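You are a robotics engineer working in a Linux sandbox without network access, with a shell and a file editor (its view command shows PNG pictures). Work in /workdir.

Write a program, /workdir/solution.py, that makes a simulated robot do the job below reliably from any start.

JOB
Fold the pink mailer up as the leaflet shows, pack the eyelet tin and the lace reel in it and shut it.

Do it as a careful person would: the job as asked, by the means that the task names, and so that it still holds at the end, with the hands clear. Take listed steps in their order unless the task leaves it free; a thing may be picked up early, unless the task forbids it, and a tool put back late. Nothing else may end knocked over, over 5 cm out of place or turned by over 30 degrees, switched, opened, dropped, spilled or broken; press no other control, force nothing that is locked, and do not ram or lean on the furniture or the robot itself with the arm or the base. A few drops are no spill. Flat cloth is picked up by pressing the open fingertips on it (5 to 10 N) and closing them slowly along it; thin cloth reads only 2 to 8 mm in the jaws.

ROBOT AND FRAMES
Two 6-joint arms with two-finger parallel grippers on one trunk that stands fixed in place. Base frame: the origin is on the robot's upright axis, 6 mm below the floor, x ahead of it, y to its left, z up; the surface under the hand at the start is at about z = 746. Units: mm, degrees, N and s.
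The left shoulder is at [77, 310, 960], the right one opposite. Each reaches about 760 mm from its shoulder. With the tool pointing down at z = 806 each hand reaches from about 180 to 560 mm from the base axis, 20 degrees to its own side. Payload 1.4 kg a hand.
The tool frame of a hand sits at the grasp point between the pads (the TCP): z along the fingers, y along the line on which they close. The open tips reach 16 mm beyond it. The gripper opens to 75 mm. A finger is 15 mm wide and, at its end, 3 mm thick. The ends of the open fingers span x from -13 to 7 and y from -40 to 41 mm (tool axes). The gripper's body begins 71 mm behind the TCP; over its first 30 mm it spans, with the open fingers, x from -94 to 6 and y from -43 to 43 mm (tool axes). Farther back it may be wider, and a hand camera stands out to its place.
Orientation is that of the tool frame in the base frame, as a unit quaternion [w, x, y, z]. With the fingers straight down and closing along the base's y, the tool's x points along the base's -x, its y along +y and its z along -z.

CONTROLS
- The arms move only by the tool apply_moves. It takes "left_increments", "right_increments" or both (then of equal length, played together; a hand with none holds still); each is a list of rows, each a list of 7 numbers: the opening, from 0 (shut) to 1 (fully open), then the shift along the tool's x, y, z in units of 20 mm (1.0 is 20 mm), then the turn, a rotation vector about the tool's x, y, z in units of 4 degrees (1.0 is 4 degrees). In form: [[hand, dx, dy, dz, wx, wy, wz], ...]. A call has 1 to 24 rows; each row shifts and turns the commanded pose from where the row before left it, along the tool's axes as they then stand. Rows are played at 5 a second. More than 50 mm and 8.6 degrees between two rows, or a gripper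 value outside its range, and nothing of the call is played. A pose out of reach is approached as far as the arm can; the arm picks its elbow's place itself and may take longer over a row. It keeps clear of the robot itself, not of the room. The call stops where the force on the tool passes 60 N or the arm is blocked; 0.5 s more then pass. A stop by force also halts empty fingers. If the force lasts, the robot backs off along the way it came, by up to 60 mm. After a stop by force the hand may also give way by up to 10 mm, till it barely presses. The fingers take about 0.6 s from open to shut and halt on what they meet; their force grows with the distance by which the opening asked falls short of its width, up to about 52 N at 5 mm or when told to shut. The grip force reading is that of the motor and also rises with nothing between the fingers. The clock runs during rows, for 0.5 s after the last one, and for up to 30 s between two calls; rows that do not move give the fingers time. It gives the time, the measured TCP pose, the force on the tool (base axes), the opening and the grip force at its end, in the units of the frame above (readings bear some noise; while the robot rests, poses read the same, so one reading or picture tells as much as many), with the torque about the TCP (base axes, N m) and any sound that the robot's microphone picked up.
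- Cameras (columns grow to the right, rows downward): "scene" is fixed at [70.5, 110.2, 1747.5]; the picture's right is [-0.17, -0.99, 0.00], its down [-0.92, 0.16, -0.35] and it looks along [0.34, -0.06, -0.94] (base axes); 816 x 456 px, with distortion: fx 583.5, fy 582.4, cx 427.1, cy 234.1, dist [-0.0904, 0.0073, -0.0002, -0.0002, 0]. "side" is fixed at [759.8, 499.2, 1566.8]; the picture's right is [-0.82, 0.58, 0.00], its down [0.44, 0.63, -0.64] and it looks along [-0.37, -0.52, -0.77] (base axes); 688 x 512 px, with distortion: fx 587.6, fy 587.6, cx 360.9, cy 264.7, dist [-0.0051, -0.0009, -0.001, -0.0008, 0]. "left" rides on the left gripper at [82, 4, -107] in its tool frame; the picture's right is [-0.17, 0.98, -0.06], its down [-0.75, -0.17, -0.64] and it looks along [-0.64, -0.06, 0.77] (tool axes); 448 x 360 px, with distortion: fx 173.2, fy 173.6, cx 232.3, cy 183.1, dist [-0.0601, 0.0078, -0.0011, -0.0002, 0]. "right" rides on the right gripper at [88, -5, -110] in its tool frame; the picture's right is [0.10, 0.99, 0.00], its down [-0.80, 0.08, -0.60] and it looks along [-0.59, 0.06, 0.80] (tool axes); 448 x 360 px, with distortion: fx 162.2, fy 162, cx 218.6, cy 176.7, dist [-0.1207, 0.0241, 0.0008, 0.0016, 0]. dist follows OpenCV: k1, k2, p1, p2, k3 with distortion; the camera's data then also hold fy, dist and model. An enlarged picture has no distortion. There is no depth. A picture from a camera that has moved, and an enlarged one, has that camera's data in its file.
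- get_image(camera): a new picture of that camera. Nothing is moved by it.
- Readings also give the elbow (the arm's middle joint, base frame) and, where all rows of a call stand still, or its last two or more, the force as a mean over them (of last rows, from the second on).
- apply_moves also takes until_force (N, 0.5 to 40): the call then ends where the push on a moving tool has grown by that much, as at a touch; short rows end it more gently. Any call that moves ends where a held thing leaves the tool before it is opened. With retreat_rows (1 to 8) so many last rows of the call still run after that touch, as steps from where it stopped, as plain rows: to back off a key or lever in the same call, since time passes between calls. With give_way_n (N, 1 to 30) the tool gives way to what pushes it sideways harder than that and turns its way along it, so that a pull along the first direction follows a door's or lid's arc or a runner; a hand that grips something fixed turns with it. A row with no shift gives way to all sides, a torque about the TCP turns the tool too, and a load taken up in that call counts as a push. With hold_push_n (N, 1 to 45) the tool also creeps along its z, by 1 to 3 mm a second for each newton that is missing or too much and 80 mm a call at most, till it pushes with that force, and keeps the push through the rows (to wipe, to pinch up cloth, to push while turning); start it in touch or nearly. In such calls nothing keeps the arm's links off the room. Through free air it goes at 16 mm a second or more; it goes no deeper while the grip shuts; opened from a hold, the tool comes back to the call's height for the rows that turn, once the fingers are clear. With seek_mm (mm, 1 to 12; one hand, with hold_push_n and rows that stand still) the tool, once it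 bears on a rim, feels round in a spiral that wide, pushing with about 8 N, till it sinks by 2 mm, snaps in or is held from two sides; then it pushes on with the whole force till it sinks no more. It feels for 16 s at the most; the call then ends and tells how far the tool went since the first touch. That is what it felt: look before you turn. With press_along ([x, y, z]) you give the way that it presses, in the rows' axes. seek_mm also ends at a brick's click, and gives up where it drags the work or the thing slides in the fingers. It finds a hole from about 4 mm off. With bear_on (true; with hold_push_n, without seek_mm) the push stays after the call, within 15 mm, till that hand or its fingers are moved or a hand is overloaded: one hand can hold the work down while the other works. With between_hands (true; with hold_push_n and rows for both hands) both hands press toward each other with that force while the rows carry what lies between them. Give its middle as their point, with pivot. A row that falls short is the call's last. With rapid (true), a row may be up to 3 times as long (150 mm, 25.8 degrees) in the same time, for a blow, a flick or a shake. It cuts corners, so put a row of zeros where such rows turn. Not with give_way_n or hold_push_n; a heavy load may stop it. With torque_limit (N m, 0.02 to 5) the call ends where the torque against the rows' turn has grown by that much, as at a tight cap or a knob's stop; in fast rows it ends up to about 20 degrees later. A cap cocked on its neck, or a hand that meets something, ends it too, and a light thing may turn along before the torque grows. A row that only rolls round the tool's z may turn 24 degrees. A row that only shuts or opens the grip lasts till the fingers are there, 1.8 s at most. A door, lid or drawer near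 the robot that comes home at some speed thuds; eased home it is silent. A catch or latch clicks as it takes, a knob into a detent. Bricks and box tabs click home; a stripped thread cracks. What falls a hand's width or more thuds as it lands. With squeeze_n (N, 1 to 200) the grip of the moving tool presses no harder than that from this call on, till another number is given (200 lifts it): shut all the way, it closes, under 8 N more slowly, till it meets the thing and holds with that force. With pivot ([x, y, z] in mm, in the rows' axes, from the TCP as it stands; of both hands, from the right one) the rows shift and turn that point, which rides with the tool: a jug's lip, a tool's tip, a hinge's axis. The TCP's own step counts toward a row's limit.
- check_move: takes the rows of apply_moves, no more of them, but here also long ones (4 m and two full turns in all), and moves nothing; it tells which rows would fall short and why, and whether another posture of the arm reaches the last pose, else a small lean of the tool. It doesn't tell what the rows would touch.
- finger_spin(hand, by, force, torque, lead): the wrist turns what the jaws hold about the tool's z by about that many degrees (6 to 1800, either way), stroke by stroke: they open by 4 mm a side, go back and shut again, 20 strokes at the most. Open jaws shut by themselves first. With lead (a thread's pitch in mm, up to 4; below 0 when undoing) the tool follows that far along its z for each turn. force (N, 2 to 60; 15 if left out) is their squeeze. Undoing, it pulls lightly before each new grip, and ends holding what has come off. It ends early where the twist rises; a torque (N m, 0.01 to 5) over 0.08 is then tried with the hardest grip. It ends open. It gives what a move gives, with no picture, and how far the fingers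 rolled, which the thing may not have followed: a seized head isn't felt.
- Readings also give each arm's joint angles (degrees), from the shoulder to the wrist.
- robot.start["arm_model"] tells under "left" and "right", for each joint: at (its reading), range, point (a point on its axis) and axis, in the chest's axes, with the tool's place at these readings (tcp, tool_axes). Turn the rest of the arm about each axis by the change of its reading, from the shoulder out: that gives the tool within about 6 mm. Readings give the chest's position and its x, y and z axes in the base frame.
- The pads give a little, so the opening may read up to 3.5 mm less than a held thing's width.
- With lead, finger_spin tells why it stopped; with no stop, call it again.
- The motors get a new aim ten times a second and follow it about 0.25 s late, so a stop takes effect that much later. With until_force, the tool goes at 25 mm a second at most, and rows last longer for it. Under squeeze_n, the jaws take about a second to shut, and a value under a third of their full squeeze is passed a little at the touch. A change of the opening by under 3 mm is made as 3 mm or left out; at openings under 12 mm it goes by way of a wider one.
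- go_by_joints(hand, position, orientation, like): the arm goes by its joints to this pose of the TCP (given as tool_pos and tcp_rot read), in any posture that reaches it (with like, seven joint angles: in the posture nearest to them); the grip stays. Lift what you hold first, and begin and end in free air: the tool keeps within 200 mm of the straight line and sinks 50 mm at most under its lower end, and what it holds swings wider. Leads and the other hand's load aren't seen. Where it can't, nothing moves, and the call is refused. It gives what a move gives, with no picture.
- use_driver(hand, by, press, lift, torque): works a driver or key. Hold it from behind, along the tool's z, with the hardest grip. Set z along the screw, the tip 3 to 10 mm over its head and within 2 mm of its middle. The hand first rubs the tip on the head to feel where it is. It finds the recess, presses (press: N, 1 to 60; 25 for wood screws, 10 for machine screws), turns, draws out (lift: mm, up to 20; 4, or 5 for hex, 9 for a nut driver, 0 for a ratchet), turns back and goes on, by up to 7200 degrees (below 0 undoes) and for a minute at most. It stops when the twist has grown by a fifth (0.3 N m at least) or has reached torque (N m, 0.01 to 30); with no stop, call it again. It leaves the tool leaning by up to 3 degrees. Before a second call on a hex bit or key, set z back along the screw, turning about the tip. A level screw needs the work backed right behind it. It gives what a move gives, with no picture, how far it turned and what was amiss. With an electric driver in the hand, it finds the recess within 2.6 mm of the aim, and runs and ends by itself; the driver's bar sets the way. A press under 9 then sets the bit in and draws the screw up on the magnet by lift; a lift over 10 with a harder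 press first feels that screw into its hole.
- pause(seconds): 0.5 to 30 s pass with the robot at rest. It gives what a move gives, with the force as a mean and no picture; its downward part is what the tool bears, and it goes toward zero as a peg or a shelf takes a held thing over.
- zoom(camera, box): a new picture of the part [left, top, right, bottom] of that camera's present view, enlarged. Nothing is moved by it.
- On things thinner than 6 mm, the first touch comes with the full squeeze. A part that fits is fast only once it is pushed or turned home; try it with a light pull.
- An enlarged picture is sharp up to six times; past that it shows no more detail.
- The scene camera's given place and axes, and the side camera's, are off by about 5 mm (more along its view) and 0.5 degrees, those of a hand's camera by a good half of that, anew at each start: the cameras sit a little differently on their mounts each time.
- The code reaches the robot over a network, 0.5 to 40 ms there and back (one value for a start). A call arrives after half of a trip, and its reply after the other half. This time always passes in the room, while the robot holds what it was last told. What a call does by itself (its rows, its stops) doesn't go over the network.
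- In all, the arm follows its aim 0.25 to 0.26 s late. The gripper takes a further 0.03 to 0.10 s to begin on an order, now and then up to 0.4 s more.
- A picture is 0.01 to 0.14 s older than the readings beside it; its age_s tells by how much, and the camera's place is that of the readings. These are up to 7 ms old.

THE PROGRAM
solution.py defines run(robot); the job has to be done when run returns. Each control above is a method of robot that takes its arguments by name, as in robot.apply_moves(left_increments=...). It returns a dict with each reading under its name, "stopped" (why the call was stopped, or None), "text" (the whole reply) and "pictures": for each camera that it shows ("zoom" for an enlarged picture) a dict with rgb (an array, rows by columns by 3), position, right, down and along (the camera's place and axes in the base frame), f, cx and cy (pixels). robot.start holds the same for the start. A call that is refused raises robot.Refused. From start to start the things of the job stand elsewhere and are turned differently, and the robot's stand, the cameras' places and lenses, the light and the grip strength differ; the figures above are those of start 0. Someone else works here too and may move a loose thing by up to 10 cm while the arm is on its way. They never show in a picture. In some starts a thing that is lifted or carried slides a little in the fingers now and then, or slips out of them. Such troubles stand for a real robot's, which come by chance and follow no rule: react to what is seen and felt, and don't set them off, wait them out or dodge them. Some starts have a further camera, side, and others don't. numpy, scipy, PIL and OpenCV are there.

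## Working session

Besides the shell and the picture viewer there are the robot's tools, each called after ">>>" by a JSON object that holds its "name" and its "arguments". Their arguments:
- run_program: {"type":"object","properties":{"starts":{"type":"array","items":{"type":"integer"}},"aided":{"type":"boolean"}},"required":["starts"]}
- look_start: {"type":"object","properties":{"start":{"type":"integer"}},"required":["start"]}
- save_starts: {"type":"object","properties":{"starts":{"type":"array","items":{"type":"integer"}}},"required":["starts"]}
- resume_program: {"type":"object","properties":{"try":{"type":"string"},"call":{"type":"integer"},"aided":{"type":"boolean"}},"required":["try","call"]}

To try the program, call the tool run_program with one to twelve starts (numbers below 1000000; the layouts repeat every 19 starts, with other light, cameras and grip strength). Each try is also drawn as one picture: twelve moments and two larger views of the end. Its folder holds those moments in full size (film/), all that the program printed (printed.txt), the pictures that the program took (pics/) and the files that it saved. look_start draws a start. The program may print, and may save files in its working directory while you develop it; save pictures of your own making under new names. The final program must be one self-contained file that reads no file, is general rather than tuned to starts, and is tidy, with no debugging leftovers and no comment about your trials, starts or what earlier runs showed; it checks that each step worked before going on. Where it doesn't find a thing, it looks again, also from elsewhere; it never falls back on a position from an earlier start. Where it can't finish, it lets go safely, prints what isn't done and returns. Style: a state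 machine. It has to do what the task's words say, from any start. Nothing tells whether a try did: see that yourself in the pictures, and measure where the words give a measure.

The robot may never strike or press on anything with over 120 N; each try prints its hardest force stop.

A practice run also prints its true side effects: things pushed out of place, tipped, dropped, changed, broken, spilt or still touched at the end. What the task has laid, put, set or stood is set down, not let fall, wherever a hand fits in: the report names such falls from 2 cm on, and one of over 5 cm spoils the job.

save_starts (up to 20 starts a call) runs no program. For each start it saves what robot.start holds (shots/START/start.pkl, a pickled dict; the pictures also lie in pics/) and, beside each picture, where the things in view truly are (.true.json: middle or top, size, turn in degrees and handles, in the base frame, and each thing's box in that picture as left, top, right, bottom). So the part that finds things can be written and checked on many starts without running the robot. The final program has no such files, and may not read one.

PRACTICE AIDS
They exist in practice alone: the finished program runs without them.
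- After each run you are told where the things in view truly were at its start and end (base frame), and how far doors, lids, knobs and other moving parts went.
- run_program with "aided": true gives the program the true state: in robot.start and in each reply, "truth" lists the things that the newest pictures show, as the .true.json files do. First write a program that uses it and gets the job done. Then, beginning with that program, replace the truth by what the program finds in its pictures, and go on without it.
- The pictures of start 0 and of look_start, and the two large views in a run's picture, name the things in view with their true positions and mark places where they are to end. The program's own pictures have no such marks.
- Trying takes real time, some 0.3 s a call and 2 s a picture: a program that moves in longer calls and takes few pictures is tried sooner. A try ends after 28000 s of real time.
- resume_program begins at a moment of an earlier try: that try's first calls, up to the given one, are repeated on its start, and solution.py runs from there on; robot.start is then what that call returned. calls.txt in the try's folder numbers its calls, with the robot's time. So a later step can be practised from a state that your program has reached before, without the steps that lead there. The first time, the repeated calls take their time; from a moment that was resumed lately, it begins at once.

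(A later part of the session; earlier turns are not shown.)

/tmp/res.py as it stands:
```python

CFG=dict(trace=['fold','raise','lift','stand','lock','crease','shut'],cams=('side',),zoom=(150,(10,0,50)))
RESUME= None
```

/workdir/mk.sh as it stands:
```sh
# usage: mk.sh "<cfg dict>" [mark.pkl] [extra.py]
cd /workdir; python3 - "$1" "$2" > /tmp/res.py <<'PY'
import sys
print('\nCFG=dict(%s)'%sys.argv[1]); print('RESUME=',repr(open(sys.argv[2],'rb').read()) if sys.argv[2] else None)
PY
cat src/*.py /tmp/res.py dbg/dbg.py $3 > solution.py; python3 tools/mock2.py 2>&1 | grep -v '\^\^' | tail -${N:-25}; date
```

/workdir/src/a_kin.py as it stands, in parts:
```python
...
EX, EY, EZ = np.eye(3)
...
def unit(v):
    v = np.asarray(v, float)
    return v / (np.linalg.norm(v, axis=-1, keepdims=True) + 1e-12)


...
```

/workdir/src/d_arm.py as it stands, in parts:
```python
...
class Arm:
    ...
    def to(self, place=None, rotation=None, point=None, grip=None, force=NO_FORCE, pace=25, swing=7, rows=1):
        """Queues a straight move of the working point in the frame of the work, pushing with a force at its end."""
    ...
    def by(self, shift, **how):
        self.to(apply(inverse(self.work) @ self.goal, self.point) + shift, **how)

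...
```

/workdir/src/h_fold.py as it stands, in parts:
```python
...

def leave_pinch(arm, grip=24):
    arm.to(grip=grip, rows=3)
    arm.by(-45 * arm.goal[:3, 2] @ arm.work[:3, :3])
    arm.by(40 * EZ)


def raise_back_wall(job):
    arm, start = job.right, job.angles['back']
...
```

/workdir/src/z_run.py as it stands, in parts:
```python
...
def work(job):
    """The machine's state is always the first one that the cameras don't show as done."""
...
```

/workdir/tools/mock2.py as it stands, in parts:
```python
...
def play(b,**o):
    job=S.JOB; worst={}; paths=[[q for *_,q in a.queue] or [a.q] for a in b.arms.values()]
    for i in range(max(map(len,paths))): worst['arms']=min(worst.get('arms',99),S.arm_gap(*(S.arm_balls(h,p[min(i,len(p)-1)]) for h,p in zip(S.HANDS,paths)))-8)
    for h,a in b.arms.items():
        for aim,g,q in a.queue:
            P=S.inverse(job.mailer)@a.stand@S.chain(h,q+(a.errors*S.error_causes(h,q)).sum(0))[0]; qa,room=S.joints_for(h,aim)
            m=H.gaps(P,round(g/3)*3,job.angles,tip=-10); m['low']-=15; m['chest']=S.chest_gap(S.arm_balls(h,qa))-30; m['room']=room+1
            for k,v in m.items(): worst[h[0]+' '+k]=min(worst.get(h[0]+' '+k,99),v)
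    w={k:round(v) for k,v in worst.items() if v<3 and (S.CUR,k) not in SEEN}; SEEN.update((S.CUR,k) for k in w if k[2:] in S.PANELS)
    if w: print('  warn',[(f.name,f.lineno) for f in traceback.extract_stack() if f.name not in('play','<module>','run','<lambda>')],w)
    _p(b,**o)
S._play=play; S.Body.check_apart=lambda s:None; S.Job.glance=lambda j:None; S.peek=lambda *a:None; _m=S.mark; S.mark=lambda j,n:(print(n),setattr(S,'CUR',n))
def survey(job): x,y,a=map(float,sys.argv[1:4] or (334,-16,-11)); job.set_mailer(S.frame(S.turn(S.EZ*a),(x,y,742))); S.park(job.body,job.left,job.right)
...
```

```bash
cd /workdir && sed -i "s/^S.STEPS\[0\]=.*/S.STATES['find the blank']=S.STATES['find the blank']._replace(act=survey)/; s/'run','<lambda>')\]/'run','<lambda>','work','perform')]/" tools/mock2.py && N=40 sh mk.sh "trace=['fold','raise','lift','stand','lock','crease','shut'],cams=('side',),zoom=(150,(10,0,50))"
```

```text
Traceback (most recent call last):
  File "/workdir/tools/mock2.py", line 35, in <module>
    r=R(); S.run(r); print('mock time',round(r.t))
  File "/workdir/solution.py", line 1406, in run
    try: work(job); mark(job,'end'); _print('left:',states_left(job)[:1],short(R.angles()))
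  File "/workdir/solution.py", line 1300, in work
    while (left := states_left(job)) and tries[left[0]] < STATES[left[0]].tries:
  File "/workdir/solution.py", line 1266, in states_left
    return [name for name, state in STATES.items() if not state.done(job)]
  File "/workdir/solution.py", line 1249, in <lambda>
    lambda job: job.angles['front'] > 30 or abs(job.mailer[0, 3] - 345) < 20 and abs(job.mailer[1, 3] + 10) < 45 and abs(job.mailer[1, 0]) < 0.1),
TypeError: 'NoneType' object is not subscriptable
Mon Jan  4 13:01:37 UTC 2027
```

```bash
cd /workdir && sed -i "s/lambda job: job.angles\['front'\] > 30 or abs/lambda job: job.angles['front'] > 30 or job.mailer is not None and abs/" src/z_run.py && N=40 sh mk.sh "trace=['fold','raise','lift','stand','lock','crease','shut'],cams=('side',),zoom=(150,(10,0,50))"
```

```text
find the blank
Traceback (most recent call last):
  File "/workdir/tools/mock2.py", line 35, in <module>
    r=R(); S.run(r); print('mock time',round(r.t))
  File "/workdir/solution.py", line 1406, in run
    try: work(job); mark(job,'end'); _print('left:',states_left(job)[:1],short(R.angles()))
  File "/workdir/solution.py", line 1302, in work
    perform(job, left[0])
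  File "/workdir/solution.py", line 1385, in perform
    _perform(job,name)
  File "/workdir/solution.py", line 1288, in perform
    job.look(STATES[name].moves)
  File "/workdir/solution.py", line 666, in look
    self.glance(moved)
TypeError: <lambda>() takes 1 positional argument but 2 were given
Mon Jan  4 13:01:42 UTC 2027
```

```bash
cd /workdir && sed -i "s/S.Job.glance=lambda j:None/S.Job.glance=lambda j,m=():None/" tools/mock2.py && N=60 sh mk.sh "trace=['fold','raise','lift','stand','lock','crease','shut'],cams=('side',),zoom=(150,(10,0,50))" | cut -c1-170
```

```text
find the blank
fold the left back ear
fold the right back ear
raise the back wall
  warn [('raise_back_wall', 846), ('swing_back_wall', 823)] {'r room': 1}
  warn [('raise_back_wall', 846), ('swing_back_wall', 827)] {'r chest': -1}
TROUBLE 36.0 0.0 [('raise_back_wall', 'leave_pinch(job.right)'), ('leave_pinch', 'arm.by(-45 * arm.goal[:3, 2] @ arm.work[:3, :3])')]
  warn [('let_go', 1389), ('let_go', 1280)] {'arms': -1, 'r chest': -8}
  warn [('look', 665)] {'r chest': -4}
slide
lift the front wall
  warn [('raise_front_wall', 886)] {'l lid': -1, 'l left wing': -1, 'l back': -1, 'l flap': -1}
  warn [('look', 665)] {'r front': 0}
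stand the front wall up
  warn [('fold_front_wall', 914)] {'l lid': -1, 'l back': -1, 'l left wing': -1}
fold the right front ear
  warn [('fold_front_ear', 997), ('hold_front_wall', 931), ('pinch', 714)] {'l front': 1}
  warn [('fold_front_ear', 998), ('sweep_flat', 978), ('lead', 950)] {'r right front ear': -1}
  warn [('fold_front_ear', 998), ('sweep_flat', 986)] {'r front': -1}
fold the left front ear
  warn [('fold_front_ear', 997), ('hold_front_wall', 931), ('pinch', 714)] {'r front': -1}
  warn [('fold_front_ear', 998), ('sweep_flat', 978), ('lead', 950)] {'l left front ear': -1}
  warn [('fold_front_ear', 998), ('sweep_flat', 986)] {'l front': -1}
raise the left outer wall
  warn [('lift_side_wall', 1018), ('hold_front_wall', 931), ('pinch', 714)] {'r front': -1}
lock the left inner wall
  warn [('lock_left_wall', 1088), ('roll_side_wall', 1064)] {'l left inner': -1}
  warn [('lock_left_wall', 1088), ('roll_side_wall', 1070)] {'arms': 0}
  warn [('lock_left_wall', 1088), ('roll_side_wall', 1073)] {'arms': -1, 'l left front ear': -1}
  warn [('lock_left_wall', 1088), ('roll_side_wall', 1077)] {'arms': -1}
  warn [('lock_left_wall', 1088), ('roll_side_wall', 1081)] {'arms': -7}
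raise the right outer wall
  warn [('lift_side_wall', 1018), ('hold_front_wall', 931), ('pinch', 714)] {'l front': -1}
lock the right inner wall
  warn [('lock_right_wall', 1093), ('hold_front_wall', 931), ('pinch', 714)] {'l front': -1}
  warn [('lock_right_wall', 1094), ('roll_side_wall', 1064)] {'r right inner': -1}
  warn [('lock_right_wall', 1094), ('roll_side_wall', 1073)] {'r right front ear': -1}
fold the left wing
  warn [('fold_wing', 1119), ('take_lid', 1114), ('pinch', 714)] {'r lid': 2, 'r flap': -2}
  warn [('fold_wing', 1122), ('sweep_flat', 978), ('lead', 950)] {'l left wing': -1}
  warn [('fold_wing', 1122), ('sweep_flat', 986)] {'l flap': 0, 'l lid': 0}
fold the right wing
  warn [('fold_wing', 1119), ('take_lid', 1114), ('pinch', 714)] {'l lid': 2, 'l flap': -2}
  warn [('fold_wing', 1122), ('sweep_flat', 978), ('lead', 950)] {'r right wing': -1}
  warn [('fold_wing', 1122), ('sweep_flat', 986)] {'r flap': 0, 'r lid': 0}
crease the tuck flap
  warn [('crease_flap', 1154), ('take_lid', 1114), ('pinch', 714)] {'r flap': -1}
shut the lid
  warn [('tuck_flap', 1192)] {'r flap': -1}
end
left: [] 
mock time 529
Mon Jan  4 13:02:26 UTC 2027
```

```bash
cd /workdir && python3 - <<'E'
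s=open('src/h_fold.py').read()
s=s.replace('''def leave_pinch(arm, grip=24):
    arm.to(grip=grip, rows=3)
    arm.by(-45 * arm.goal[:3, 2] @ arm.work[:3, :3])
    arm.by(40 * EZ)
''','''def leave_pinch(arm, grip=24):
    """Queues opening the fingers, drawing them up along the card and going out to the hand's own side."""
    jaws = arm.goal[:3, 1] @ arm.work[:3, :3]
    arm.to(grip=grip, rows=3)
    arm.by(55 * unit(EZ - jaws[2] * jaws))
    arm.by((0, 30 * arm.sign, 15))
''')
open('src/h_fold.py','w').write(s)
E
N=60 sh mk.sh "trace=['fold','raise','lift','stand','lock','crease','shut'],cams=('side',),zoom=(150,(10,0,50))" | cut -c1-170 | grep -E "TROUB|arms|chest|room|mock|rror"
```

```text
  warn [('raise_back_wall', 848), ('swing_back_wall', 823)] {'r room': 1}
  warn [('raise_back_wall', 848), ('swing_back_wall', 827)] {'r chest': -1}
  warn [('raise_back_wall', 852)] {'r chest': 1}
  warn [('lock_left_wall', 1090), ('roll_side_wall', 1072)] {'arms': 0}
  warn [('lock_left_wall', 1090), ('roll_side_wall', 1075)] {'arms': -1, 'l left front ear': -1}
  warn [('lock_left_wall', 1090), ('roll_side_wall', 1079)] {'arms': -1}
  warn [('lock_left_wall', 1090), ('roll_side_wall', 1083)] {'arms': -1}
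mock time 534
```

>>> {"name": "run_program", "arguments": {"starts": [19,38,57,76], "aided": true}}

```text
start 19: the program ran to its end; ended at 663 s after 484 calls; force stops 0; side effects: none; picture: runs/065_start19/film.png
truly, at the start (base frame, mm): pink mailer middle [334.0, -16.0, 748.0], turned -101.0 degrees; eyelet tin middle [511.0, 215.0, 754.0], turned -42.0 degrees; pink mailer inside top [338.0, -17.0, 749.0], turned -101.0 degrees; lace reel middle [435.0, -224.0, 755.0], turned 5.0 degrees; spacer strip middle [227.0, 436.0, 759.0], turned 12.0 degrees; board rest middle [239.0, 494.0, 752.0], turned -6.0 degrees; spacer strip middle [240.0, 534.0, 759.0], turned -12.0 degrees; spacer strip middle [237.0, 389.0, 759.0], turned 12.0 degrees; spacer strip middle [178.0, 485.0, 755.0], turned -26.0 degrees; book back board middle [359.0, 513.0, 769.0], turned -78.0 degrees; spacer strip middle [197.0, 577.0, 756.0], turned 12.0 degrees; book page middle [276.0, 301.0, 760.0], turned -78.0 degrees; book page middle [356.0, 318.0, 760.0], turned -78.0 degrees; board rest middle [316.0, 310.0, 751.0], turned -78.0 degrees; yellow baby t-shirt middle [488.0, -456.0, 768.0], its own corners (two of the hem, then the upper outer ends) [[445.0, -546.0, 748.0], [491.0, -521.0, 768.0], [596.0, -514.0, 749.0], [432.0, -373.0, 747.0]], the middle of its top edge [579.0, -466.0, 754.0], 26% lying open; thumb nut middle [421.0, 359.0, 752.0], turned 143.0 degrees
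truly, at the end (base frame, mm): pink mailer middle [396.0, -20.0, 748.0], turned -93.0 degrees; eyelet tin middle [511.0, 215.0, 754.0], turned -42.0 degrees; pink mailer inside top [400.0, -20.0, 749.0], turned -93.0 degrees; lace reel middle [457.0, -227.0, 755.0], turned 0.0 degrees; pink mailer right inner wall middle [388.0, -162.0, 795.0], turned to 52.9 degrees (shut 90.0, open 0.0); pink mailer right lid wing middle [444.0, -112.0, 856.0], turned to 0.1 degrees (shut 90.0, open 0.0); thumb nut middle [466.0, 308.0, 752.0], turned 102.0 degrees; pink mailer right wall top middle [388.0, -160.0, 763.0], turned to 26.7 degrees (shut 90.0, open 0.0); pink mailer left lid wing middle [454.0, 66.0, 856.0], turned to 0.1 degrees (shut 90.0, open 0.0); book page middle [356.0, 318.0, 760.0], turned -78.0 degrees; thumb nut middle [421.0, 359.0, 752.0], turned 143.0 degrees; board rest middle [316.0, 310.0, 751.0], turned -78.0 degrees; pink mailer left wall top middle [400.0, 55.0, 809.0], turned to 79.6 degrees (shut 90.0, open 0.0); pink mailer right outer wall middle [390.0, -128.0, 754.0], turned to 12.1 degrees (shut 90.0, open 0.0); pink mailer right back ear middle [420.0, -96.0, 778.0], turned to 92.2 degrees (shut 90.0, open 0.0); pink mailer left outer wall middle [400.0, 58.0, 779.0], turned to 89.6 degrees (shut 90.0, open 0.0)
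truly, parts that move: pink mailer left inner wall turns from 90 (shut) to 0 (open) degrees: -0 at the start, -0 to 109.7 on the way, 99.7 at the end; pink mailer left wall top turns from 90 (shut) to 0 (open) degrees: -0 at the start, -0 to 90.3 on the way, 79.6 at the end; pink mailer left outer wall turns from 90 (shut) to 0 (open) degrees: -0 at the start, -0 to 90.9 on the way, 89.6 at the end; pink mailer left back ear turns from 90 (shut) to 0 (open) degrees: 0 at the start, 0 to 172 on the way, 89.6 at the end; pink mailer left front ear turns from 90 (shut) to 0 (open) degrees: -0 at the start, -12.7 to 172 on the way, 89.4 at the end; pink mailer left lid wing turns from 90 (shut) to 0 (open) degrees: 0 at the start, 0 to 0.1 on the way, 0.1 at the end; pink mailer back wall turns from 90 (shut) to 0 (open) degrees: -0 at the start, -0 to 87.9 on the way, 87.9 at the end; pink mailer lid turns from 90 (shut) to 0 (open) degrees: -0 at the start, -0.2 to 0.6 on the way, -0.2 at the end
left: ['raise the right outer wall'] front=90 back=88 lfe=89 lbe=90 lo=90 lt=80 li=100 rfe=76 rbe=92 ro=12 rt=27 ri=53

start 38: the program ran to its end; ended at 789 s after 551 calls; force stops 0; side effects: none; picture: runs/065_start38/film.png
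truly, at the start (base frame, mm): pink mailer middle [334.0, -16.0, 748.0], turned -101.0 degrees; eyelet tin middle [511.0, 215.0, 754.0], turned -42.0 degrees; pink mailer inside top [338.0, -17.0, 749.0], turned -101.0 degrees; lace reel middle [435.0, -224.0, 755.0], turned 5.0 degrees; pink mailer right inner wall middle [301.0, -189.0, 748.0], turned to -0.0 degrees (shut 90.0, open 0.0); pink mailer right wall top middle [307.0, -157.0, 748.0], turned to -0.0 degrees (shut 90.0, open 0.0); pink mailer right outer wall middle [314.0, -124.0, 748.0], turned to -0.0 degrees (shut 90.0, open 0.0); pink mailer right back ear middle [393.0, -126.0, 748.0], turned to 0.0 degrees (shut 90.0, open 0.0); spacer strip middle [227.0, 436.0, 759.0], turned 12.0 degrees; board rest middle [239.0, 494.0, 752.0], turned -6.0 degrees; spacer strip middle [240.0, 534.0, 759.0], turned -12.0 degrees; pink mailer right lid wing middle [472.0, -134.0, 748.0], turned to 0.0 degrees (shut 90.0, open 0.0); spacer strip middle [237.0, 389.0, 759.0], turned 12.0 degrees; pink mailer right front ear middle [240.0, -96.0, 748.0], turned to -0.0 degrees (shut 90.0, open 0.0); spacer strip middle [178.0, 485.0, 755.0], turned -26.0 degrees; book back board middle [359.0, 513.0, 769.0], turned -78.0 degrees
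truly, at the end (base frame, mm): pink mailer middle [399.0, -36.0, 748.0], turned -93.0 degrees; eyelet tin middle [511.0, 215.0, 754.0], turned -42.0 degrees; pink mailer inside top [403.0, -36.0, 749.0], turned -93.0 degrees; lace reel middle [459.0, -224.0, 755.0], turned 16.0 degrees; thumb nut middle [466.0, 308.0, 752.0], turned 102.0 degrees; pink mailer right wall top middle [395.0, -111.0, 809.0], turned to 80.3 degrees (shut 90.0, open 0.0); pink mailer left wall top middle [403.0, 39.0, 809.0], turned to 82.7 degrees (shut 90.0, open 0.0); book page middle [356.0, 318.0, 760.0], turned -78.0 degrees; pink mailer right back ear middle [422.0, -112.0, 776.0], turned to 89.5 degrees (shut 90.0, open 0.0); pink mailer right outer wall middle [395.0, -114.0, 779.0], turned to 89.6 degrees (shut 90.0, open 0.0); pink mailer left outer wall middle [403.0, 43.0, 779.0], turned to 89.6 degrees (shut 90.0, open 0.0); pink mailer right inner wall middle [395.0, -107.0, 780.0], turned to 98.9 degrees (shut 90.0, open 0.0); pink mailer left back ear middle [430.0, 38.0, 776.0], turned to 90.1 degrees (shut 90.0, open 0.0); pink mailer left inner wall middle [402.0, 36.0, 780.0], turned to 96.6 degrees (shut 90.0, open 0.0); pink mailer right lid wing middle [397.0, -98.0, 785.0], turned to 101.9 degrees (shut 90.0, open 0.0); thumb nut middle [421.0, 359.0, 752.0], turned 143.0 degrees
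truly, parts that move: pink mailer right inner wall turns from 90 (shut) to 0 (open) degrees: -0 at the start, -0 to 109.9 on the way, 98.9 at the end; pink mailer right wall top turns from 90 (shut) to 0 (open) degrees: -0 at the start, -0 to 99 on the way, 80.3 at the end; pink mailer right outer wall turns from 90 (shut) to 0 (open) degrees: -0 at the start, -0 to 90.5 on the way, 89.6 at the end; pink mailer right back ear turns from 90 (shut) to 0 (open) degrees: 0 at the start, 0 to 172 on the way, 89.5 at the end; pink mailer right lid wing turns from 90 (shut) to 0 (open) degrees: 0 at the start, -0.3 to 172 on the way, 101.9 at the end; pink mailer right front ear turns from 90 (shut) to 0 (open) degrees: -0 at the start, -14.5 to 172 on the way, 89.4 at the end; pink mailer left inner wall turns from 90 (shut) to 0 (open) degrees: -0 at the start, -0 to 109.8 on the way, 96.6 at the end; pink mailer left wall top turns from 90 (shut) to 0 (open) degrees: -0 at the start, -0 to 92.7 on the way, 82.7 at the end
left: [] front=89 back=89 lid=92 flap=88 lfe=90 lbe=90 lw=103 lo=90 lt=83 li=97 rfe=89 rbe=90 rw=102 ro=90 rt=80 ri=99

start 57: the program ran to its end; ended at 718 s after 517 calls; force stops 0; side effects: none; picture: runs/065_start57/film.png
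truly, at the start (base frame, mm): pink mailer middle [334.0, -16.0, 748.0], turned -101.0 degrees; eyelet tin middle [511.0, 215.0, 754.0], turned -42.0 degrees; pink mailer inside top [338.0, -17.0, 749.0], turned -101.0 degrees; lace reel middle [435.0, -224.0, 755.0], turned 5.0 degrees; book back board middle [359.0, 513.0, 769.0], turned -78.0 degrees; spacer strip middle [240.0, 534.0, 759.0], turned -12.0 degrees; board rest middle [239.0, 494.0, 752.0], turned -6.0 degrees; spacer strip middle [227.0, 436.0, 759.0], turned 12.0 degrees; spacer strip middle [197.0, 577.0, 756.0], turned 12.0 degrees; spacer strip middle [237.0, 389.0, 759.0], turned 12.0 degrees; spacer strip middle [178.0, 485.0, 755.0], turned -26.0 degrees; pink mailer right wall top middle [307.0, -157.0, 748.0], turned to -0.0 degrees (shut 90.0, open 0.0); pink mailer right inner wall middle [301.0, -189.0, 748.0], turned to -0.0 degrees (shut 90.0, open 0.0); pink mailer right outer wall middle [314.0, -124.0, 748.0], turned to -0.0 degrees (shut 90.0, open 0.0); pink mailer right front ear middle [240.0, -96.0, 748.0], turned to -0.0 degrees (shut 90.0, open 0.0); thumb nut middle [421.0, 359.0, 752.0], turned 143.0 degrees
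truly, at the end (base frame, mm): pink mailer middle [415.0, -32.0, 748.0], turned -88.0 degrees; eyelet tin middle [511.0, 215.0, 754.0], turned -42.0 degrees; pink mailer inside top [419.0, -32.0, 749.0], turned -88.0 degrees; lace reel middle [471.0, -227.0, 755.0], turned 8.0 degrees; pink mailer right inner wall middle [420.0, -169.0, 799.0], turned to 14.9 degrees (shut 90.0, open 0.0); pink mailer right lid wing middle [472.0, -119.0, 856.0], turned to 0.1 degrees (shut 90.0, open 0.0); pink mailer right wall top middle [420.0, -170.0, 766.0], turned to 62.9 degrees (shut 90.0, open 0.0); pink mailer left lid wing middle [464.0, 59.0, 856.0], turned to 0.1 degrees (shut 90.0, open 0.0); thumb nut middle [466.0, 308.0, 752.0], turned 102.0 degrees; book page middle [356.0, 318.0, 760.0], turned -78.0 degrees; pink mailer right outer wall middle [419.0, -140.0, 755.0], turned to 14.3 degrees (shut 90.0, open 0.0); pink mailer left wall top middle [412.0, 43.0, 809.0], turned to 80.8 degrees (shut 90.0, open 0.0); thumb nut middle [421.0, 359.0, 752.0], turned 143.0 degrees; pink mailer right back ear middle [446.0, -104.0, 778.0], turned to 92.5 degrees (shut 90.0, open 0.0); pink mailer right front ear middle [390.0, -112.0, 777.0], turned to 77.5 degrees (shut 90.0, open 0.0); pink mailer left outer wall middle [411.0, 47.0, 779.0], turned to 89.6 degrees (shut 90.0, open 0.0)
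truly, parts that move: pink mailer right wall top turns from 90 (shut) to 0 (open) degrees: -0 at the start, -0 to 139.8 on the way, 62.9 at the end; pink mailer right inner wall turns from 90 (shut) to 0 (open) degrees: -0 at the start, -6.6 to 87 on the way, 14.9 at the end; pink mailer right outer wall turns from 90 (shut) to 0 (open) degrees: -0 at the start, -0 to 90.5 on the way, 14.3 at the end; pink mailer right front ear turns from 90 (shut) to 0 (open) degrees: -0 at the start, -16.6 to 172 on the way, 77.5 at the end; pink mailer left inner wall turns from 90 (shut) to 0 (open) degrees: -0 at the start, -0 to 109.3 on the way, 98.4 at the end; pink mailer left wall top turns from 90 (shut) to 0 (open) degrees: -0 at the start, -0 to 92.5 on the way, 80.8 at the end; pink mailer left outer wall turns from 90 (shut) to 0 (open) degrees: -0 at the start, -0 to 90.7 on the way, 89.6 at the end; pink mailer left back ear turns from 90 (shut) to 0 (open) degrees: 0 at the start, 0 to 172 on the way, 89.4 at the end
left: ['raise the right outer wall'] front=90 back=88 lfe=89 lbe=89 lo=90 lt=81 li=98 rfe=78 rbe=92 ro=14 rt=63 ri=15

start 76: the program ran to its end; ended at 290 s after 199 calls; force stops 0; side effects: none; picture: runs/065_start76/film.png
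truly, at the start (base frame, mm): pink mailer middle [334.0, -16.0, 748.0], turned -101.0 degrees; eyelet tin middle [511.0, 215.0, 754.0], turned -42.0 degrees; pink mailer inside top [338.0, -17.0, 749.0], turned -101.0 degrees; lace reel middle [435.0, -224.0, 755.0], turned 5.0 degrees; spacer strip middle [227.0, 436.0, 759.0], turned 12.0 degrees; board rest middle [239.0, 494.0, 752.0], turned -6.0 degrees; spacer strip middle [240.0, 534.0, 759.0], turned -12.0 degrees; spacer strip middle [237.0, 389.0, 759.0], turned 12.0 degrees; pink mailer right wall top middle [307.0, -157.0, 748.0], turned to -0.0 degrees (shut 90.0, open 0.0); pink mailer right back ear middle [393.0, -126.0, 748.0], turned to 0.0 degrees (shut 90.0, open 0.0); pink mailer right inner wall middle [301.0, -189.0, 748.0], turned to -0.0 degrees (shut 90.0, open 0.0); pink mailer right outer wall middle [314.0, -124.0, 748.0], turned to -0.0 degrees (shut 90.0, open 0.0); spacer strip middle [178.0, 485.0, 755.0], turned -26.0 degrees; book back board middle [359.0, 513.0, 769.0], turned -78.0 degrees; spacer strip middle [197.0, 577.0, 756.0], turned 12.0 degrees; pink mailer right lid wing middle [472.0, -134.0, 748.0], turned to 0.0 degrees (shut 90.0, open 0.0)
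truly, at the end (base frame, mm): pink mailer middle [337.0, -16.0, 748.0], turned -101.0 degrees; eyelet tin middle [511.0, 215.0, 754.0], turned -42.0 degrees; pink mailer inside top [341.0, -17.0, 749.0], turned -101.0 degrees; lace reel middle [435.0, -224.0, 755.0], turned 5.0 degrees; pink mailer left inner wall middle [371.0, 156.0, 748.0], turned to -0.0 degrees (shut 90.0, open 0.0); book page middle [356.0, 318.0, 760.0], turned -78.0 degrees; board rest middle [316.0, 310.0, 751.0], turned -78.0 degrees; pink mailer right inner wall middle [303.0, -189.0, 748.0], turned to -0.0 degrees (shut 90.0, open 0.0); pink mailer left wall top middle [364.0, 124.0, 748.0], turned to -0.0 degrees (shut 90.0, open 0.0); pink mailer right lid wing middle [455.0, -130.0, 809.0], turned to 0.0 degrees (shut 90.0, open 0.0); book page middle [276.0, 301.0, 760.0], turned -78.0 degrees; pink mailer right wall top middle [309.0, -156.0, 748.0], turned to -0.0 degrees (shut 90.0, open 0.0); thumb nut middle [466.0, 308.0, 752.0], turned 102.0 degrees; pink mailer right back ear middle [382.0, -102.0, 782.0], turned to 89.6 degrees (shut 90.0, open 0.0); pink mailer left outer wall middle [358.0, 91.0, 748.0], turned to 0.0 degrees (shut 90.0, open 0.0); thumb nut middle [421.0, 359.0, 752.0], turned 143.0 degrees
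truly, parts that move: pink mailer right wall top turns from 90 (shut) to 0 (open) degrees: -0 at the start, -0 to -0 on the way, -0 at the end; pink mailer right back ear turns from 90 (shut) to 0 (open) degrees: 0 at the start, 0 to 172 on the way, 89.6 at the end; pink mailer right inner wall turns from 90 (shut) to 0 (open) degrees: -0 at the start, -0 to -0 on the way, -0 at the end; pink mailer right outer wall turns from 90 (shut) to 0 (open) degrees: -0 at the start, -0 to -0 on the way, 0 at the end; pink mailer right lid wing turns from 90 (shut) to 0 (open) degrees: 0 at the start, 0 to 0 on the way, 0 at the end; pink mailer left inner wall turns from 90 (shut) to 0 (open) degrees: -0 at the start, -0 to -0 on the way, -0 at the end; pink mailer left wall top turns from 90 (shut) to 0 (open) degrees: -0 at the start, -0 to -0 on the way, -0 at the end; pink mailer left outer wall turns from 90 (shut) to 0 (open) degrees: -0 at the start, -0 to -0 on the way, 0 at the end
left: ['slide'] back=34 lbe=102 rbe=90
```

```bash
cd /workdir && cat > s.sh <<'E'
# usage: s.sh runprefix : brief summary of each try
cd /workdir; for d in runs/$1*/; do echo "## $d"; grep -E "^MARK|== look|TROUBLE|TEXT|^[a-zN].*: |^W |^fit|^The " $d/log.txt | sed -E 's/[lr][fb]e=(8[7-9]|9[0-2])\b ?//g; s/([lr]o|front|back)=(89|90|91)\b ?//g; s/[lr]t=8[0-9]\b [lr]i=9[0-9]\b ?//g; s/ +/ /g; s/ t=[0-9]+$//' | cut -c1-260 | awk '/^MARK/{printf "\n%s",substr($0,6);next}{sub(/ == look [0-9]+/," =>");printf " %s",$0}END{print ""}'; tail -3 $d/printed.txt; done; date
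E
sh s.sh 065
```

```text
## runs/065_start19/

0 find the blank fit left [1. 0.4 0.4 1.3 0.2 1.1 0.4 0.8 2.3 0.5 0.4] fit right [0.1 1. 0.6 0.3 0.4 0.4 0.8 0.7 0.4 0.4 0.5] W [ 0.3 -3. -2.4] [334.3 -19.1 745.6] -11  => [-0. 0. 0.] 0 
54 fold the left back ear  => [2. 0. 0.] 0 
82 fold the right back ear  => [ 2. -1. 0.] 0 rbe=102
109 raise the back wall  => [ 1. -1. 0.] 0 
127 raise the back wall  => [ 3. -3. 0.] 0 
145 slide  => [-6. -2. 0.] -3 
154 lift the front wall  => [10. 1. 0.] -2 
173 fold the right front ear fold the right front ear: the left fingers missed the card TROUBLE 0.0 49.7 [('fold_front_ear', 'hold_front_wall(job, holder)'), ('hold_front_wall', 'pinch(job.body, arm, None)'), ('pinch', "raise Trouble(f'the {arm.hand} fingers missed the card')")]  => [0. 0. 0.] 0 
184 stand the front wall up  => [ 1. -2. 0.] 0 
201 fold the right front ear  => [-4. -3. 0.] -1 
234 fold the left front ear  => [-2. 3. 0.] 1 lfe=80
267 raise the left outer wall  => [-1. -5. 0.] -1 lo=51 lt=37 li=25 
295 lock the left inner wall  => [ 2. -2. 0.] -1 front=83 back=86 lfe=99 lbe=102 li=25 rfe=74   TEXT 314 ['heard: click']  => [-1. -4. 0.] 1 lt=79 
322 raise the right outer wall  => [2. 4. 0.] 1 lt=79 li=100 ro=48 rt=54
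350 lock the right inner wall  => [0. 0. 0.] 0 lt=79 ro=51 rt=56 ri=42
375 lock the right inner wall  => [6. 8. 0.] 2 lt=79 li=100 rt=30 ri=60
400 raise the right outer wall  => [ 1. -2. 0.] -1 lt=79 ro=12 rt=28 ri=54
428 raise the right outer wall  => [-1. 4. 0.] -2 lt=80 ro=12 rt=27 ri=53
456 raise the right outer wall  => [ 3. -5. 0.] 0 lt=80 ro=12 rt=27 ri=53 Not done: raise the right outer wall, lock the right inner wall, fold the left wing, fold the right wing, crease the tuck flap, shut the lid
484 end
left: ['raise the right outer wall'] front=90 back=88 lfe=89 lbe=90 lo=90 lt=80 li=100 rfe=76 rbe=92 ro=12 rt=27 ri=53
## runs/065_start38/

0 find the blank fit left [0.4 0.4 0.2 1.1 1.1 0.7 0.7 0.8 1.6 0.4 1.1] fit right [0.1 0.8 0.2 0.4 0.5 0.3 0.2 0.1 0.8 0.6 0.7] W [ -0.5 3.9 -12.9] [333.6 -10.2 735.1] -11  => [0. 0. 0.] -0 
54 fold the left back ear  => [ 1. -1. 0.] -0 
82 fold the right back ear  => [ 3. -0. 0.] -0 rbe=102
112 raise the back wall  => [0. 0. 0.] 0 
129 raise the back wall  => [ 0. -1. 0.] 0 
146 raise the back wall  => [ 1. -2. 0.] 0 
164 slide  => [6. 2. 0.] -6 
172 lift the front wall  => [10. 1. 0.] -1 
191 fold the right front ear fold the right front ear: the left fingers missed the card TROUBLE 0.0 49.7 [('fold_front_ear', 'hold_front_wall(job, holder)'), ('hold_front_wall', 'pinch(job.body, arm, None)'), ('pinch', "raise Trouble(f'the {arm.hand} fingers missed the card')")]  => [0. 0. 0.] 0 
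202 stand the front wall up  => [ 0. -1. 0.] 0 
219 fold the right front ear  => [-3. -1. 0.] -1 
252 fold the left front ear  => [-4. -1. 0.] 1 
285 raise the left outer wall  => [-1. -8. 0.] -1 lo=50 lt=43 li=8 
313 lock the left inner wall  => [-2. -0. 0.] 1 front=83 back=87 lfe=98 lbe=102 li=8 rfe=73   TEXT 330 ['heard: click']  => [ 1. -3. 0.] 0 lt=83 rfe=73 
338 raise the right outer wall  => [-2. 5. 0.] 0 ro=50 rt=57
366 lock the right inner wall  TEXT 381 ['heard: click']  => [-0. 1. 0.] 0 lt=83 rt=80
389 fold the left wing  => [7. 3. 0.] -1 lw=83 rt=80
420 fold the left wing  => [10. 1. 0.] 0 lw=84 lt=83 rt=80
449 fold the left wing  => [ 2. -1. 0.] 1 lw=104 lt=83 
478 fold the right wing  => [ 2. -2. 0.] 1 lw=103 lt=83 rw=102 
511 crease the tuck flap  => [ 2. -2. 0.] 0 lw=103 lt=83 rw=102 
527 shut the lid  => [-3. -2. 0.] -3 rw=102  The mailer is folded, packed and shut.
551 end
left: [] front=89 back=89 lid=92 flap=88 lfe=90 lbe=90 lw=103 lo=90 lt=83 li=97 rfe=89 rbe=90 rw=102 ro=90 rt=80 ri=99
## runs/065_start57/

0 find the blank fit left [0.4 1.1 0.8 0.3 0.6 0.4 0.9 0.8 0.6 0.6 0.4] fit right [0.4 0.7 0.7 1. 0.5 0.6 0.4 0.4 0.5 0.2 0.2] W [-13.2 -0.7 2.4] [320.8 -15.4 750.4] -11  => [-0. 0. 0.] -0 
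54 fold the left back ear  => [ 1. -1. 0.] -0 
82 fold the right back ear  => [ 3. -0. 0.] -0 rbe=102
111 raise the back wall  => [ 0. -2. 0.] 0 
128 raise the back wall  => [ 1. -1. 0.] 0 
145 raise the back wall  => [ 2. -2. 0.] 0 
162 raise the back wall  => [ 0. -1. 0.] 0 
179 slide  => [5. 0. 0.] -3 
187 lift the front wall  => [11. -0. 0.] -2 
205 fold the right front ear fold the right front ear: the left fingers missed the card TROUBLE 0.0 49.6 [('fold_front_ear', 'hold_front_wall(job, holder)'), ('hold_front_wall', 'pinch(job.body, arm, None)'), ('pinch', "raise Trouble(f'the {arm.hand} fingers missed the card')")]  => [0. 0. 0.] 0 
216 stand the front wall up  => [ 1. -1. 0.] 0 lfe=-5 
234 fold the right front ear  => [-3. -3. 0.] -1 
265 fold the left front ear  => [-6. -0. 0.] 1 
298 raise the left outer wall  => [-2. -6. 0.] -1 lo=46 lt=38 li=16 
326 lock the left inner wall  => [-3. -0. 0.] 0 front=84 back=85 lfe=93 lbe=102 li=16 rfe=76   TEXT 347 ['heard: click']  => [ 1. -6. 0.] 1 lt=81 rfe=76 
355 raise the right outer wall  => [4. 3. 0.] 1 ro=49 rt=57
383 lock the right inner wall  => [1. 1. 0.] 1 ro=51 rt=58 ri=47
408 lock the right inner wall  => [7. 8. 0.] 2 ro=9 rt=75 ri=22
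433 raise the right outer wall  => [ 3. -0. 0.] 0 lt=81 ro=12 rt=63 ri=15
461 raise the right outer wall  => [ 3. -2. 0.] 0 lt=81 rfe=76 ro=13 rt=62 ri=14
489 raise the right outer wall  => [ 6. -6. 0.] 0 lt=81 rfe=78 ro=14 rt=63 ri=15 Not done: raise the right outer wall, lock the right inner wall, fold the left wing, fold the right wing, crease the tuck flap, shut the lid
517 end
left: ['raise the right outer wall'] front=90 back=88 lfe=89 lbe=89 lo=90 lt=81 li=98 rfe=78 rbe=92 ro=14 rt=63 ri=15
## runs/065_start76/

0 find the blank fit left [0.3 0.4 0.1 0.5 0.5 0.8 0.4 0.9 0.9 0.3 1. ] fit right [0.6 0.8 0.4 0.6 0.3 0.5 0.5 0.3 0.8 0.6 0.9] W [ 2.1 7.7 -1.1] [336. -9.7 746.9] -11  => [-0. 0. 0.] 0 
54 fold the left back ear  => [ 0. -1. 0.] 0 
82 fold the right back ear  => [ 1. -1. 0.] 0 rbe=102
111 raise the back wall  => [ 0. -1. 0.] 0 
129 raise the back wall  => [ 0. -1. 0.] 0 
147 raise the back wall  => [ 0. -1. 0.] 0 
165 slide  => [-3. -1. 0.] -11 
173 slide  => [-2. -0. 0.] -11 
182 slide  => [-2. 1. 0.] -11 
190 slide  => [-1. -0. 0.] -11  Not done: slide, lift the front wall, stand the front wall up, fold the right front ear, fold the left front ear, raise the left outer wall, lock the left inner wall, raise the right outer wall, lock the right inner wall, fold the left wing, fold the right win
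199 end
left: ['slide'] back=34 lbe=102 rbe=90
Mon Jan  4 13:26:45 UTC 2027
```

```bash
cd /workdir
cat > t.sh <<'E'
# usage: t.sh try from to : trace between two marks
cd /workdir; sed -n "/^MARK $2 /,/^MARK $3 /p" runs/$1/log.txt | cut -c1-220 | sed -E 's/[lr][fb]e=(8[7-9]|9[0-2])\b ?//g; s/([lr]o|front|back)=(89|90|91)\b ?//g; s/[lr]t=(79|8[0-7])\b [lr]i=(9[3-9]|100)\b ?//g; s/ +/ /g; s/\.0\b//g; s/\. / /g'
E
sh t.sh 065_start19 350 400; sh t.sh 065_start38 366 389;  sh t.sh 065_start57 383 408; grep -n "" runs/065_start19/calls.txt | sed -n '352,356p'; ls runs/065_start19/pics | grep png | tail -3
```

```text
MARK 350 lock the right inner wall t=486
hold_fro l -48,40,41 off 1,-3,-1 F 0,0,0 w46 | == 352 [0 0 0.] 0 back=87 
pinch l -48,40,41 off -1,-3,-2 F 0,0,0 w3 | == 354 [-1 -0 0.] 0 back=87 
hold_fro l -48,40,41 off -1,-1,-3 F 0,0,-8 w3 | == 356 [-1 -0 0.] 0 back=87 
roll_sid r -12,-23,62 off -3,2,4 F 0,1.5,-1.5 w74 | == 358 [-1 -0 0.] 0 ro=87 rt=84 ri=5
roll_sid r -12,-55,17 off -1,3,6 F 0,0,-0.6 w26 | == 360 [0 0 0.] 0 back=87 rt=98 ri=58
roll_sid r -12,-74,16 off 0,5,6 F 0,0,0 w20 | == 362 [0 0 0.] 0 back=87 rt=92 ri=71
roll_sid r -12,-74,16 off -0,6,6 F 0,0,0 w20 | == 364 [0 0 0.] 0 back=87 rt=90 ri=72
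roll_sid r -12,-74,16 off -0,5,6 F 0,0,0 w19 | == 366 [0 0 0.] 0 back=87 rt=88 ri=76
roll_sid r -12,-74,16 off -4,5,3 F 0,0,-18 w20 | == 368 [0 0 0.] 0 back=87 rt=89 ri=74
roll_sid r 38,-229,130 off -1,1,5 F 0,0,0 w40 | == 370 [0 0 0.] 0 back=87 ri=42
 == look 375 [0 0 0.] 0 lt=79 ro=51 rt=56 ri=42
MARK 375 lock the right inner wall t=520
hold_fro l -48,40,41 off -1,-3,-2 F 0,0,0 w46 | == 377 [0 0 0.] 0 back=87 ri=42
pinch l -48,40,41 off -2,-3,-2 F 0,0,0 w3 | == 379 [-1 -0 0.] 0 back=87 ri=42
hold_fro l -48,40,41 off -1,-1,-3 F 0,0,-8 w3 | == 381 [-1 -0 0.] 0 back=87 ri=42
roll_sid r -12,-23,62 off 10,-12,8 F 0,1.5,-1.5 w74 | == 383 [5 6 0.] 2 rbe=82 ro=39 rt=92 ri=27
roll_sid r -12,-55,17 off 10,-25,11 F 0,0,-0.6 w27 | == 385 [5 8 0.] 2 rfe=63 ro=4 rt=102 ri=33
roll_sid r -12,-74,16 off 10,-25,14 F 0,0,0 w18 | == 387 [5 8 0.] 2 rfe=50 rt=99 ri=31
roll_sid r -12,-74,16 off 11,-27,15 F 0,0,0 w16 | == 389 [5 8 0.] 2 rfe=48 rt=97 ri=31
roll_sid r -12,-74,16 off 11,-36,21 F 0,0,0 w8 | == 391 [6 8 0.] 2 rfe=74 rt=91 ri=23
roll_sid r -12,-74,16 off 8,-42,12 F 0,0,-18 w8 | == 393 [6 8 0.] 2 rfe=74 ri=117
roll_sid r 38,-229,130 off -1,-2,3 F 0,0,0 w40 | == 395 [6 8 0.] 2 back=88 rfe=74 ri=60
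 == look 400 [6 8 0.] 2 rt=30 ri=60
MARK 400 raise the right outer wall t=554
MARK 366 lock the right inner wall t=515
hold_fro l -48,40,41 off 1,-0,1 F 0,0,0 w46 | == 368 [0 0 0.] 0 back=87 
pinch l -48,40,41 off -2,-0,0 F 0,0,0 w3 | == 370 [-1 1 0.] 0 back=87 
hold_fro l -48,40,41 off -1,1,-1 F 0,0,-8 w3 | == 372 [-1 1 0.] 0 back=87 
roll_sid r -12,-23,62 off 2,3,0 F 0,1.5,-1.5 w74 | == 374 [-1 1 0.] 0 rt=86 ri=5
roll_sid r -12,-55,17 off 3,2,2 F 0,0,-0.6 w26 | == 376 [-1 1 0.] 0 back=88 rt=98 ri=59
roll_sid r -12,-74,16 off 3,6,2 F 0,0,0 w20 | == 378 [-1 1 0.] 0 back=88 rt=86 ri=80
roll_sid r -12,-74,16 off 3,0,2 F 0,0,0 w9 | == 380 [-1 1 0.] 0 back=88 rt=70 ri=110
 TEXT 381 ['heard: click']
roll_sid r -12,-74,16 off -1,-0,-2 F 0,0,-18 w9 | == 382 [-1 1 0.] 0 back=88 
roll_sid r 33,-230,130 off 1,0,-3 F 0,0,0 w40 | == 384 [-0 1 0.] 0 
 == look 389 [-0 1 0.] 0 lt=83 rt=80
MARK 389 fold the left wing t=547
MARK 383 lock the right inner wall t=544
hold_fro l -48,40,41 off 3,-2,3 F 0,0,0 w46 | == 385 [0 0 0.] 0 back=87 
pinch l -48,40,41 off 0,-3,1 F 0,0,0 w3 | == 387 [1 1 0.] 0 back=87 
hold_fro l -48,40,41 off 1,-2,0 F 0,0,-8 w3 | == 389 [1 1 0.] 0 back=87 
roll_sid r -12,-23,62 off -3,4,1 F 0,1.5,-1.5 w74 | == 391 [1 1 0.] 0 ro=88 rt=86 ri=5
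roll_sid r -12,-55,17 off -1,3,3 F 0,0,-0.6 w26 | == 393 [1 1 0.] 1 back=87 rt=98 ri=60
roll_sid r -12,-74,16 off -0,6,3 F 0,0,0 w21 | == 395 [1 1 0.] 1 back=87 rt=91 ri=72
roll_sid r -12,-74,16 off -0,5,3 F 0,0,0 w20 | == 397 [1 1 0.] 1 back=87 rt=90 ri=74
roll_sid r -12,-74,16 off -0,5,3 F 0,0,0 w18 | == 399 [1 1 0.] 1 back=87 rt=80 ri=87
roll_sid r -12,-74,16 off -4,5,0 F 0,0,-18 w18 | == 401 [1 1 0.] 1 back=87 rt=82 ri=85
roll_sid r 33,-230,130 off -2,1,1 F 0,0,0 w40 | == 403 [1 1 0.] 1 back=87 ri=47
 == look 408 [1 1 0.] 1 ro=51 rt=58 ri=47
MARK 408 lock the right inner wall t=577
352:352 490.4 s zoom
353:353 495.4 s apply_moves
354:354 495.4 s zoom
355:355 496.3 s apply_moves
356:356 496.3 s zoom
529_zoom.png
530_left.png
531_right.png
```

```bash
cd /workdir && sh t.sh 065_start38 389 420;  sh t.sh 065_start38 449 478 | tail -6; for s in 19 38 57; do grep -A22 "lock the left" runs/065_start$s/log.txt | grep roll_sid | sed -n '2,5p' | sed -E 's/[lr][fb]e=[0-9]+ //g; s/ +/ /g'; done; for s in 19 38 57 76; do grep -E "swing_ba|raise_ba" runs/065_start$s/log.txt | grep -v "lo=" | sed -E 's/.*\| +==//; s/[lr][fb]e=[0-9]+//g; s/ +/ /g' | tr '\n' ';'; echo; done
```

```text
MARK 389 fold the left wing t=547
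take_lid r 53,-44,148 off 2,-1,-0 F 0,0,0 w60 | == 391 [-0 1 0.] 0 lt=83 
pinch r 53,-44,148 off 2,-0,-2 F 0,0,0 w3 | == 393 [1 1 1.] 0 1 lt=83 
sweep_fl l 69,95,104 off -1,2,2 F 0,0,0 w57 | r 50,-44,148 off 1,-0,-2 F 0,0,-3 w2 | == 395 [1 2 0.] 0 
lead l 43,100,104 off -1,-0,1 F -1.9,-0.5,0 w57 | r 50,-44,148 off 1,0,-2 F 1.9,0.5,-3 w2 | == 397 [-0 2 0.] 1 lw=14 
lead l 28,94,104 off 6,4,1 F -1.3,-1.3,0 w57 | r 50,-44,148 off -1,2,-2 F 1.3,1.3,-3 w2 | == 399 [-1 2 0.] 2 lw=25 
lead l 25,91,104 off 5,4,1 F -1.5,-1.7,0 w57 | r 50,-44,148 off -1,1,-2 F 1.5,1.7,-3 w2 | == 401 [-1 2 0.] 2 lw=35 
lead l 19,83,104 off -0,1,1 F -1.3,-2.4,0 w57 | r 50,-44,148 off -1,2,-2 F 1.3,2.4,-3 w2 | == 403 [-1 2 0.] 2 lw=67 rt=80
lead l 15,70,104 off -5,-1,1 F -0.3,-2.7,0 w57 | r 50,-44,148 off -1,2,-2 F 0.3,2.7,-3 w2 | == 405 [-1 2 0.] 1 lw=100 rt=80
lead l 20,50,104 off 2,-2,2 F 1.4,-2.1,0 w57 | r 50,-44,148 off -2,2,-2 F -1.4,2.1,-3 w2 | == 407 [-1 3 0.] 1 lw=139 rt=80
lead l 31,39,104 off 4,2,2 F 1.8,-1.3,0 w57 | r 50,-44,148 off -2,1,-2 F -1.8,1.3,-3 w2 | == 409 [-1 3 0.] 0 lw=165 rt=80
sweep_fl l 48,30,104 off -4,2,-3 F 0,0,0 w8 | r 50,-44,148 off -0,-0,-2 F 0,0,-3 w3 | == 411 [-1 3 0.] 0 lw=172 rt=80
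fold_win l 27,230,130 off -2,-2,1 F 0,0,0 w57 | == 415 [7 3 0.] -1 lw=83 lt=83 
 == look 420 [7 3 0.] -1 lw=83 rt=80
MARK 420 fold the left wing t=591
lead l 26,42,104 off 2,5,-0 F 1,0.3,0 w57 | r 49,-44,148 off 5,0,-4 F -1,-0.3,-3 w2 | == 465 [5 0 0.] 0 lw=138 rt=80
lead l 31,39,104 off 3,4,-1 F 1.1,0.2,0 w57 | r 49,-44,148 off 5,0,-4 F -1.1,-0.2,-3 w2 | == 467 [5 0 0.] 0 lw=150 rt=80
sweep_fl l 47,30,104 off -1,4,-2 F 0,0,0 w7 | r 49,-44,148 off 2,1,-4 F 0,0,-3 w3 | == 469 [ 2 -1 0.] 1 lw=172 rt=80
fold_win l 23,231,130 off -1,0,0 F 0,0,0 w57 | == 473 [ 2 -1 0.] 1 lw=104 lt=83 
 == look 478 [ 2 -1 0.] 1 lw=104 lt=83 
MARK 478 fold the right wing t=677
roll_sid l -12,55,17 off -1,-5,1 F 0.0,0.0,-0.6 w26 | == 309 [-1. -3. 0.] 1 front=83 back=86 lo=89 lt=90 li=69 rbe=90
roll_sid l -12,74,16 off -1,-5,2 F 0.0,0.0,0.0 w12 | == 311 [ 0. -4. 0.] 1 front=83 back=86 lo=90 lt=69 li=107 rbe=90
roll_sid l -12,74,16 off -0,-3,1 F 0.0,0.0,0.0 w9 | == 313 [ 0. -4. 0.] 1 front=83 back=86 lo=90 lt=70 li=110 rbe=90
roll_sid l -12,74,16 off -3,-2,-2 F 0.0,0.0,-18.0 w9 | == 315 [-1. -4. 0.] 1 front=83 back=87 lo=90 lt=80 li=100 rbe=90
roll_sid l -12,55,17 off 0,-3,3 F 0.0,0.0,-0.6 w26 | == 327 [ 1. -3. 0.] 0 front=84 back=87 lo=89 lt=93 li=66 rbe=91
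roll_sid l -12,74,16 off -1,-2,3 F 0.0,0.0,0.0 w9 | == 329 [ 0. -3. 0.] 0 front=84 back=87 lo=90 lt=70 li=110 rbe=92
roll_sid l -12,74,16 off -2,-0,-0 F 0.0,0.0,-18.0 w9 | == 331 [ 0. -3. 0.] 0 front=88 back=87 lo=90 lt=83 li=97 rbe=91
roll_sid l 27,230,130 off -2,1,0 F 0.0,0.0,0.0 w40 | == 333 [ 1. -3. 0.] 0 front=88 back=87 lt=83 li=97 rbe=91
roll_sid l -12,55,17 off 1,-7,5 F 0.0,0.0,-0.6 w26 | == 340 [-1. -4. 0.] 1 front=84 back=86 lo=90 lt=92 li=65 rbe=91
roll_sid l -12,74,16 off 3,-9,6 F 0.0,0.0,0.0 w19 | == 342 [-1. -5. 0.] 1 front=84 back=86 lo=89 lt=85 li=81 rbe=92
roll_sid l -12,74,16 off 3,-8,6 F 0.0,0.0,0.0 w18 | == 344 [-1. -5. 0.] 1 front=84 back=86 lo=90 lt=83 li=83 rbe=92
roll_sid l -12,74,16 off 3,-5,6 F 0.0,0.0,0.0 w8 | == 346 [ 1. -6. 1.] 1 1 front=84 back=86 lo=90 lt=71 li=109 rbe=92
 112 [ 1. -1. 0.] 0 ; 114 [ 1. -1. 0.] 0 ; 118 [ 1. -1. 0.] 0 back=67 ; 121 [ 1. -1. 0.] 0 back=29 ; 130 [ 2. -2. 0.] 0 back=29 ; 132 [ 2. -2. 0.] 0 back=29 ; 136 [ 2. -2. 0.] 0 back=75 ; 139 [ 2. -2. 0.] 0 back=35 ; 297 [0. 0. 0.] 0 front=83 back=35 lt=37 li=25 ; 301 [ 2. -2. 0.] -1 front=83 back=86 li=25 ;
 115 [0. 0. 0.] 0 ; 117 [0. 0. 0.] 0 ; 121 [0. 0. 0.] 0 back=65 ; 124 [0. 0. 0.] 0 back=28 ; 132 [ 0. -1. 0.] 0 back=28 ; 134 [ 0. -1. 0.] 0 back=28 ; 138 [ 0. -1. 0.] 0 back=73 ; 141 [ 0. -1. 0.] 0 back=34 ; 149 [ 1. -2. 0.] 0 back=34 ; 151 [ 1. -2. 0.] 0 back=34 ; 155 [ 1. -2. 0.] 0 back=73 ; 158 [ 1. -2. 0.] 0 back=34 ; 315 [0. 0. 0.] 0 front=84 back=34 li=8 ; 319 [-2. -0. 0.] 1 front=83 back=87 li=8 ;
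 114 [ 0. -1. 0.] 0 ; 116 [ 0. -1. 0.] 0 ; 120 [ 0. -1. 0.] 0 back=65 ; 123 [ 0. -1. 0.] 0 back=28 ; 131 [0. 0. 0.] 0 back=28 ; 133 [0. 0. 0.] 0 back=28 ; 137 [0. 0. 0.] 0 back=73 ; 140 [0. 0. 0.] 0 back=34 ; 148 [ 1. -1. 0.] 0 back=34 ; 150 [ 1. -1. 0.] 0 back=34 ; 154 [ 1. -1. 0.] 0 back=73 ; 157 [ 1. -1. 0.] 0 back=34 ; 165 [0. 0. 0.] 0 back=34 ; 167 [0. 0. 0.] 0 back=34 ; 171 [0. 0. 0.] 0 back=75 ; 174 [0. 0. 0.] 0 back=35 ; 328 [0. 0. 0.] 0 front=84 back=35 lt=38 li=16 ; 332 [-3. -0. 0.] 0 front=84 back=85 li=16 ;
 114 [ 1. -1. 0.] 0 ; 116 [ 1. -1. 0.] 0 ; 120 [ 0. -1. 0.] 0 back=65 ; 123 [ 0. -1. 0.] 0 back=28 ; 132 [ 0. -1. 0.] 0 back=28 ; 134 [ 0. -1. 0.] 0 back=28 ; 138 [ 0. -1. 0.] 0 back=74 ; 141 [ 0. -1. 0.] 0 back=34 ; 150 [ 0. -1. 0.] 0 back=34 ; 152 [ 0. -1. 0.] 0 back=34 ; 156 [ 0. -1. 0.] 0 back=74 ; 159 [ 0. -1. 0.] 0 back=34 ;
```

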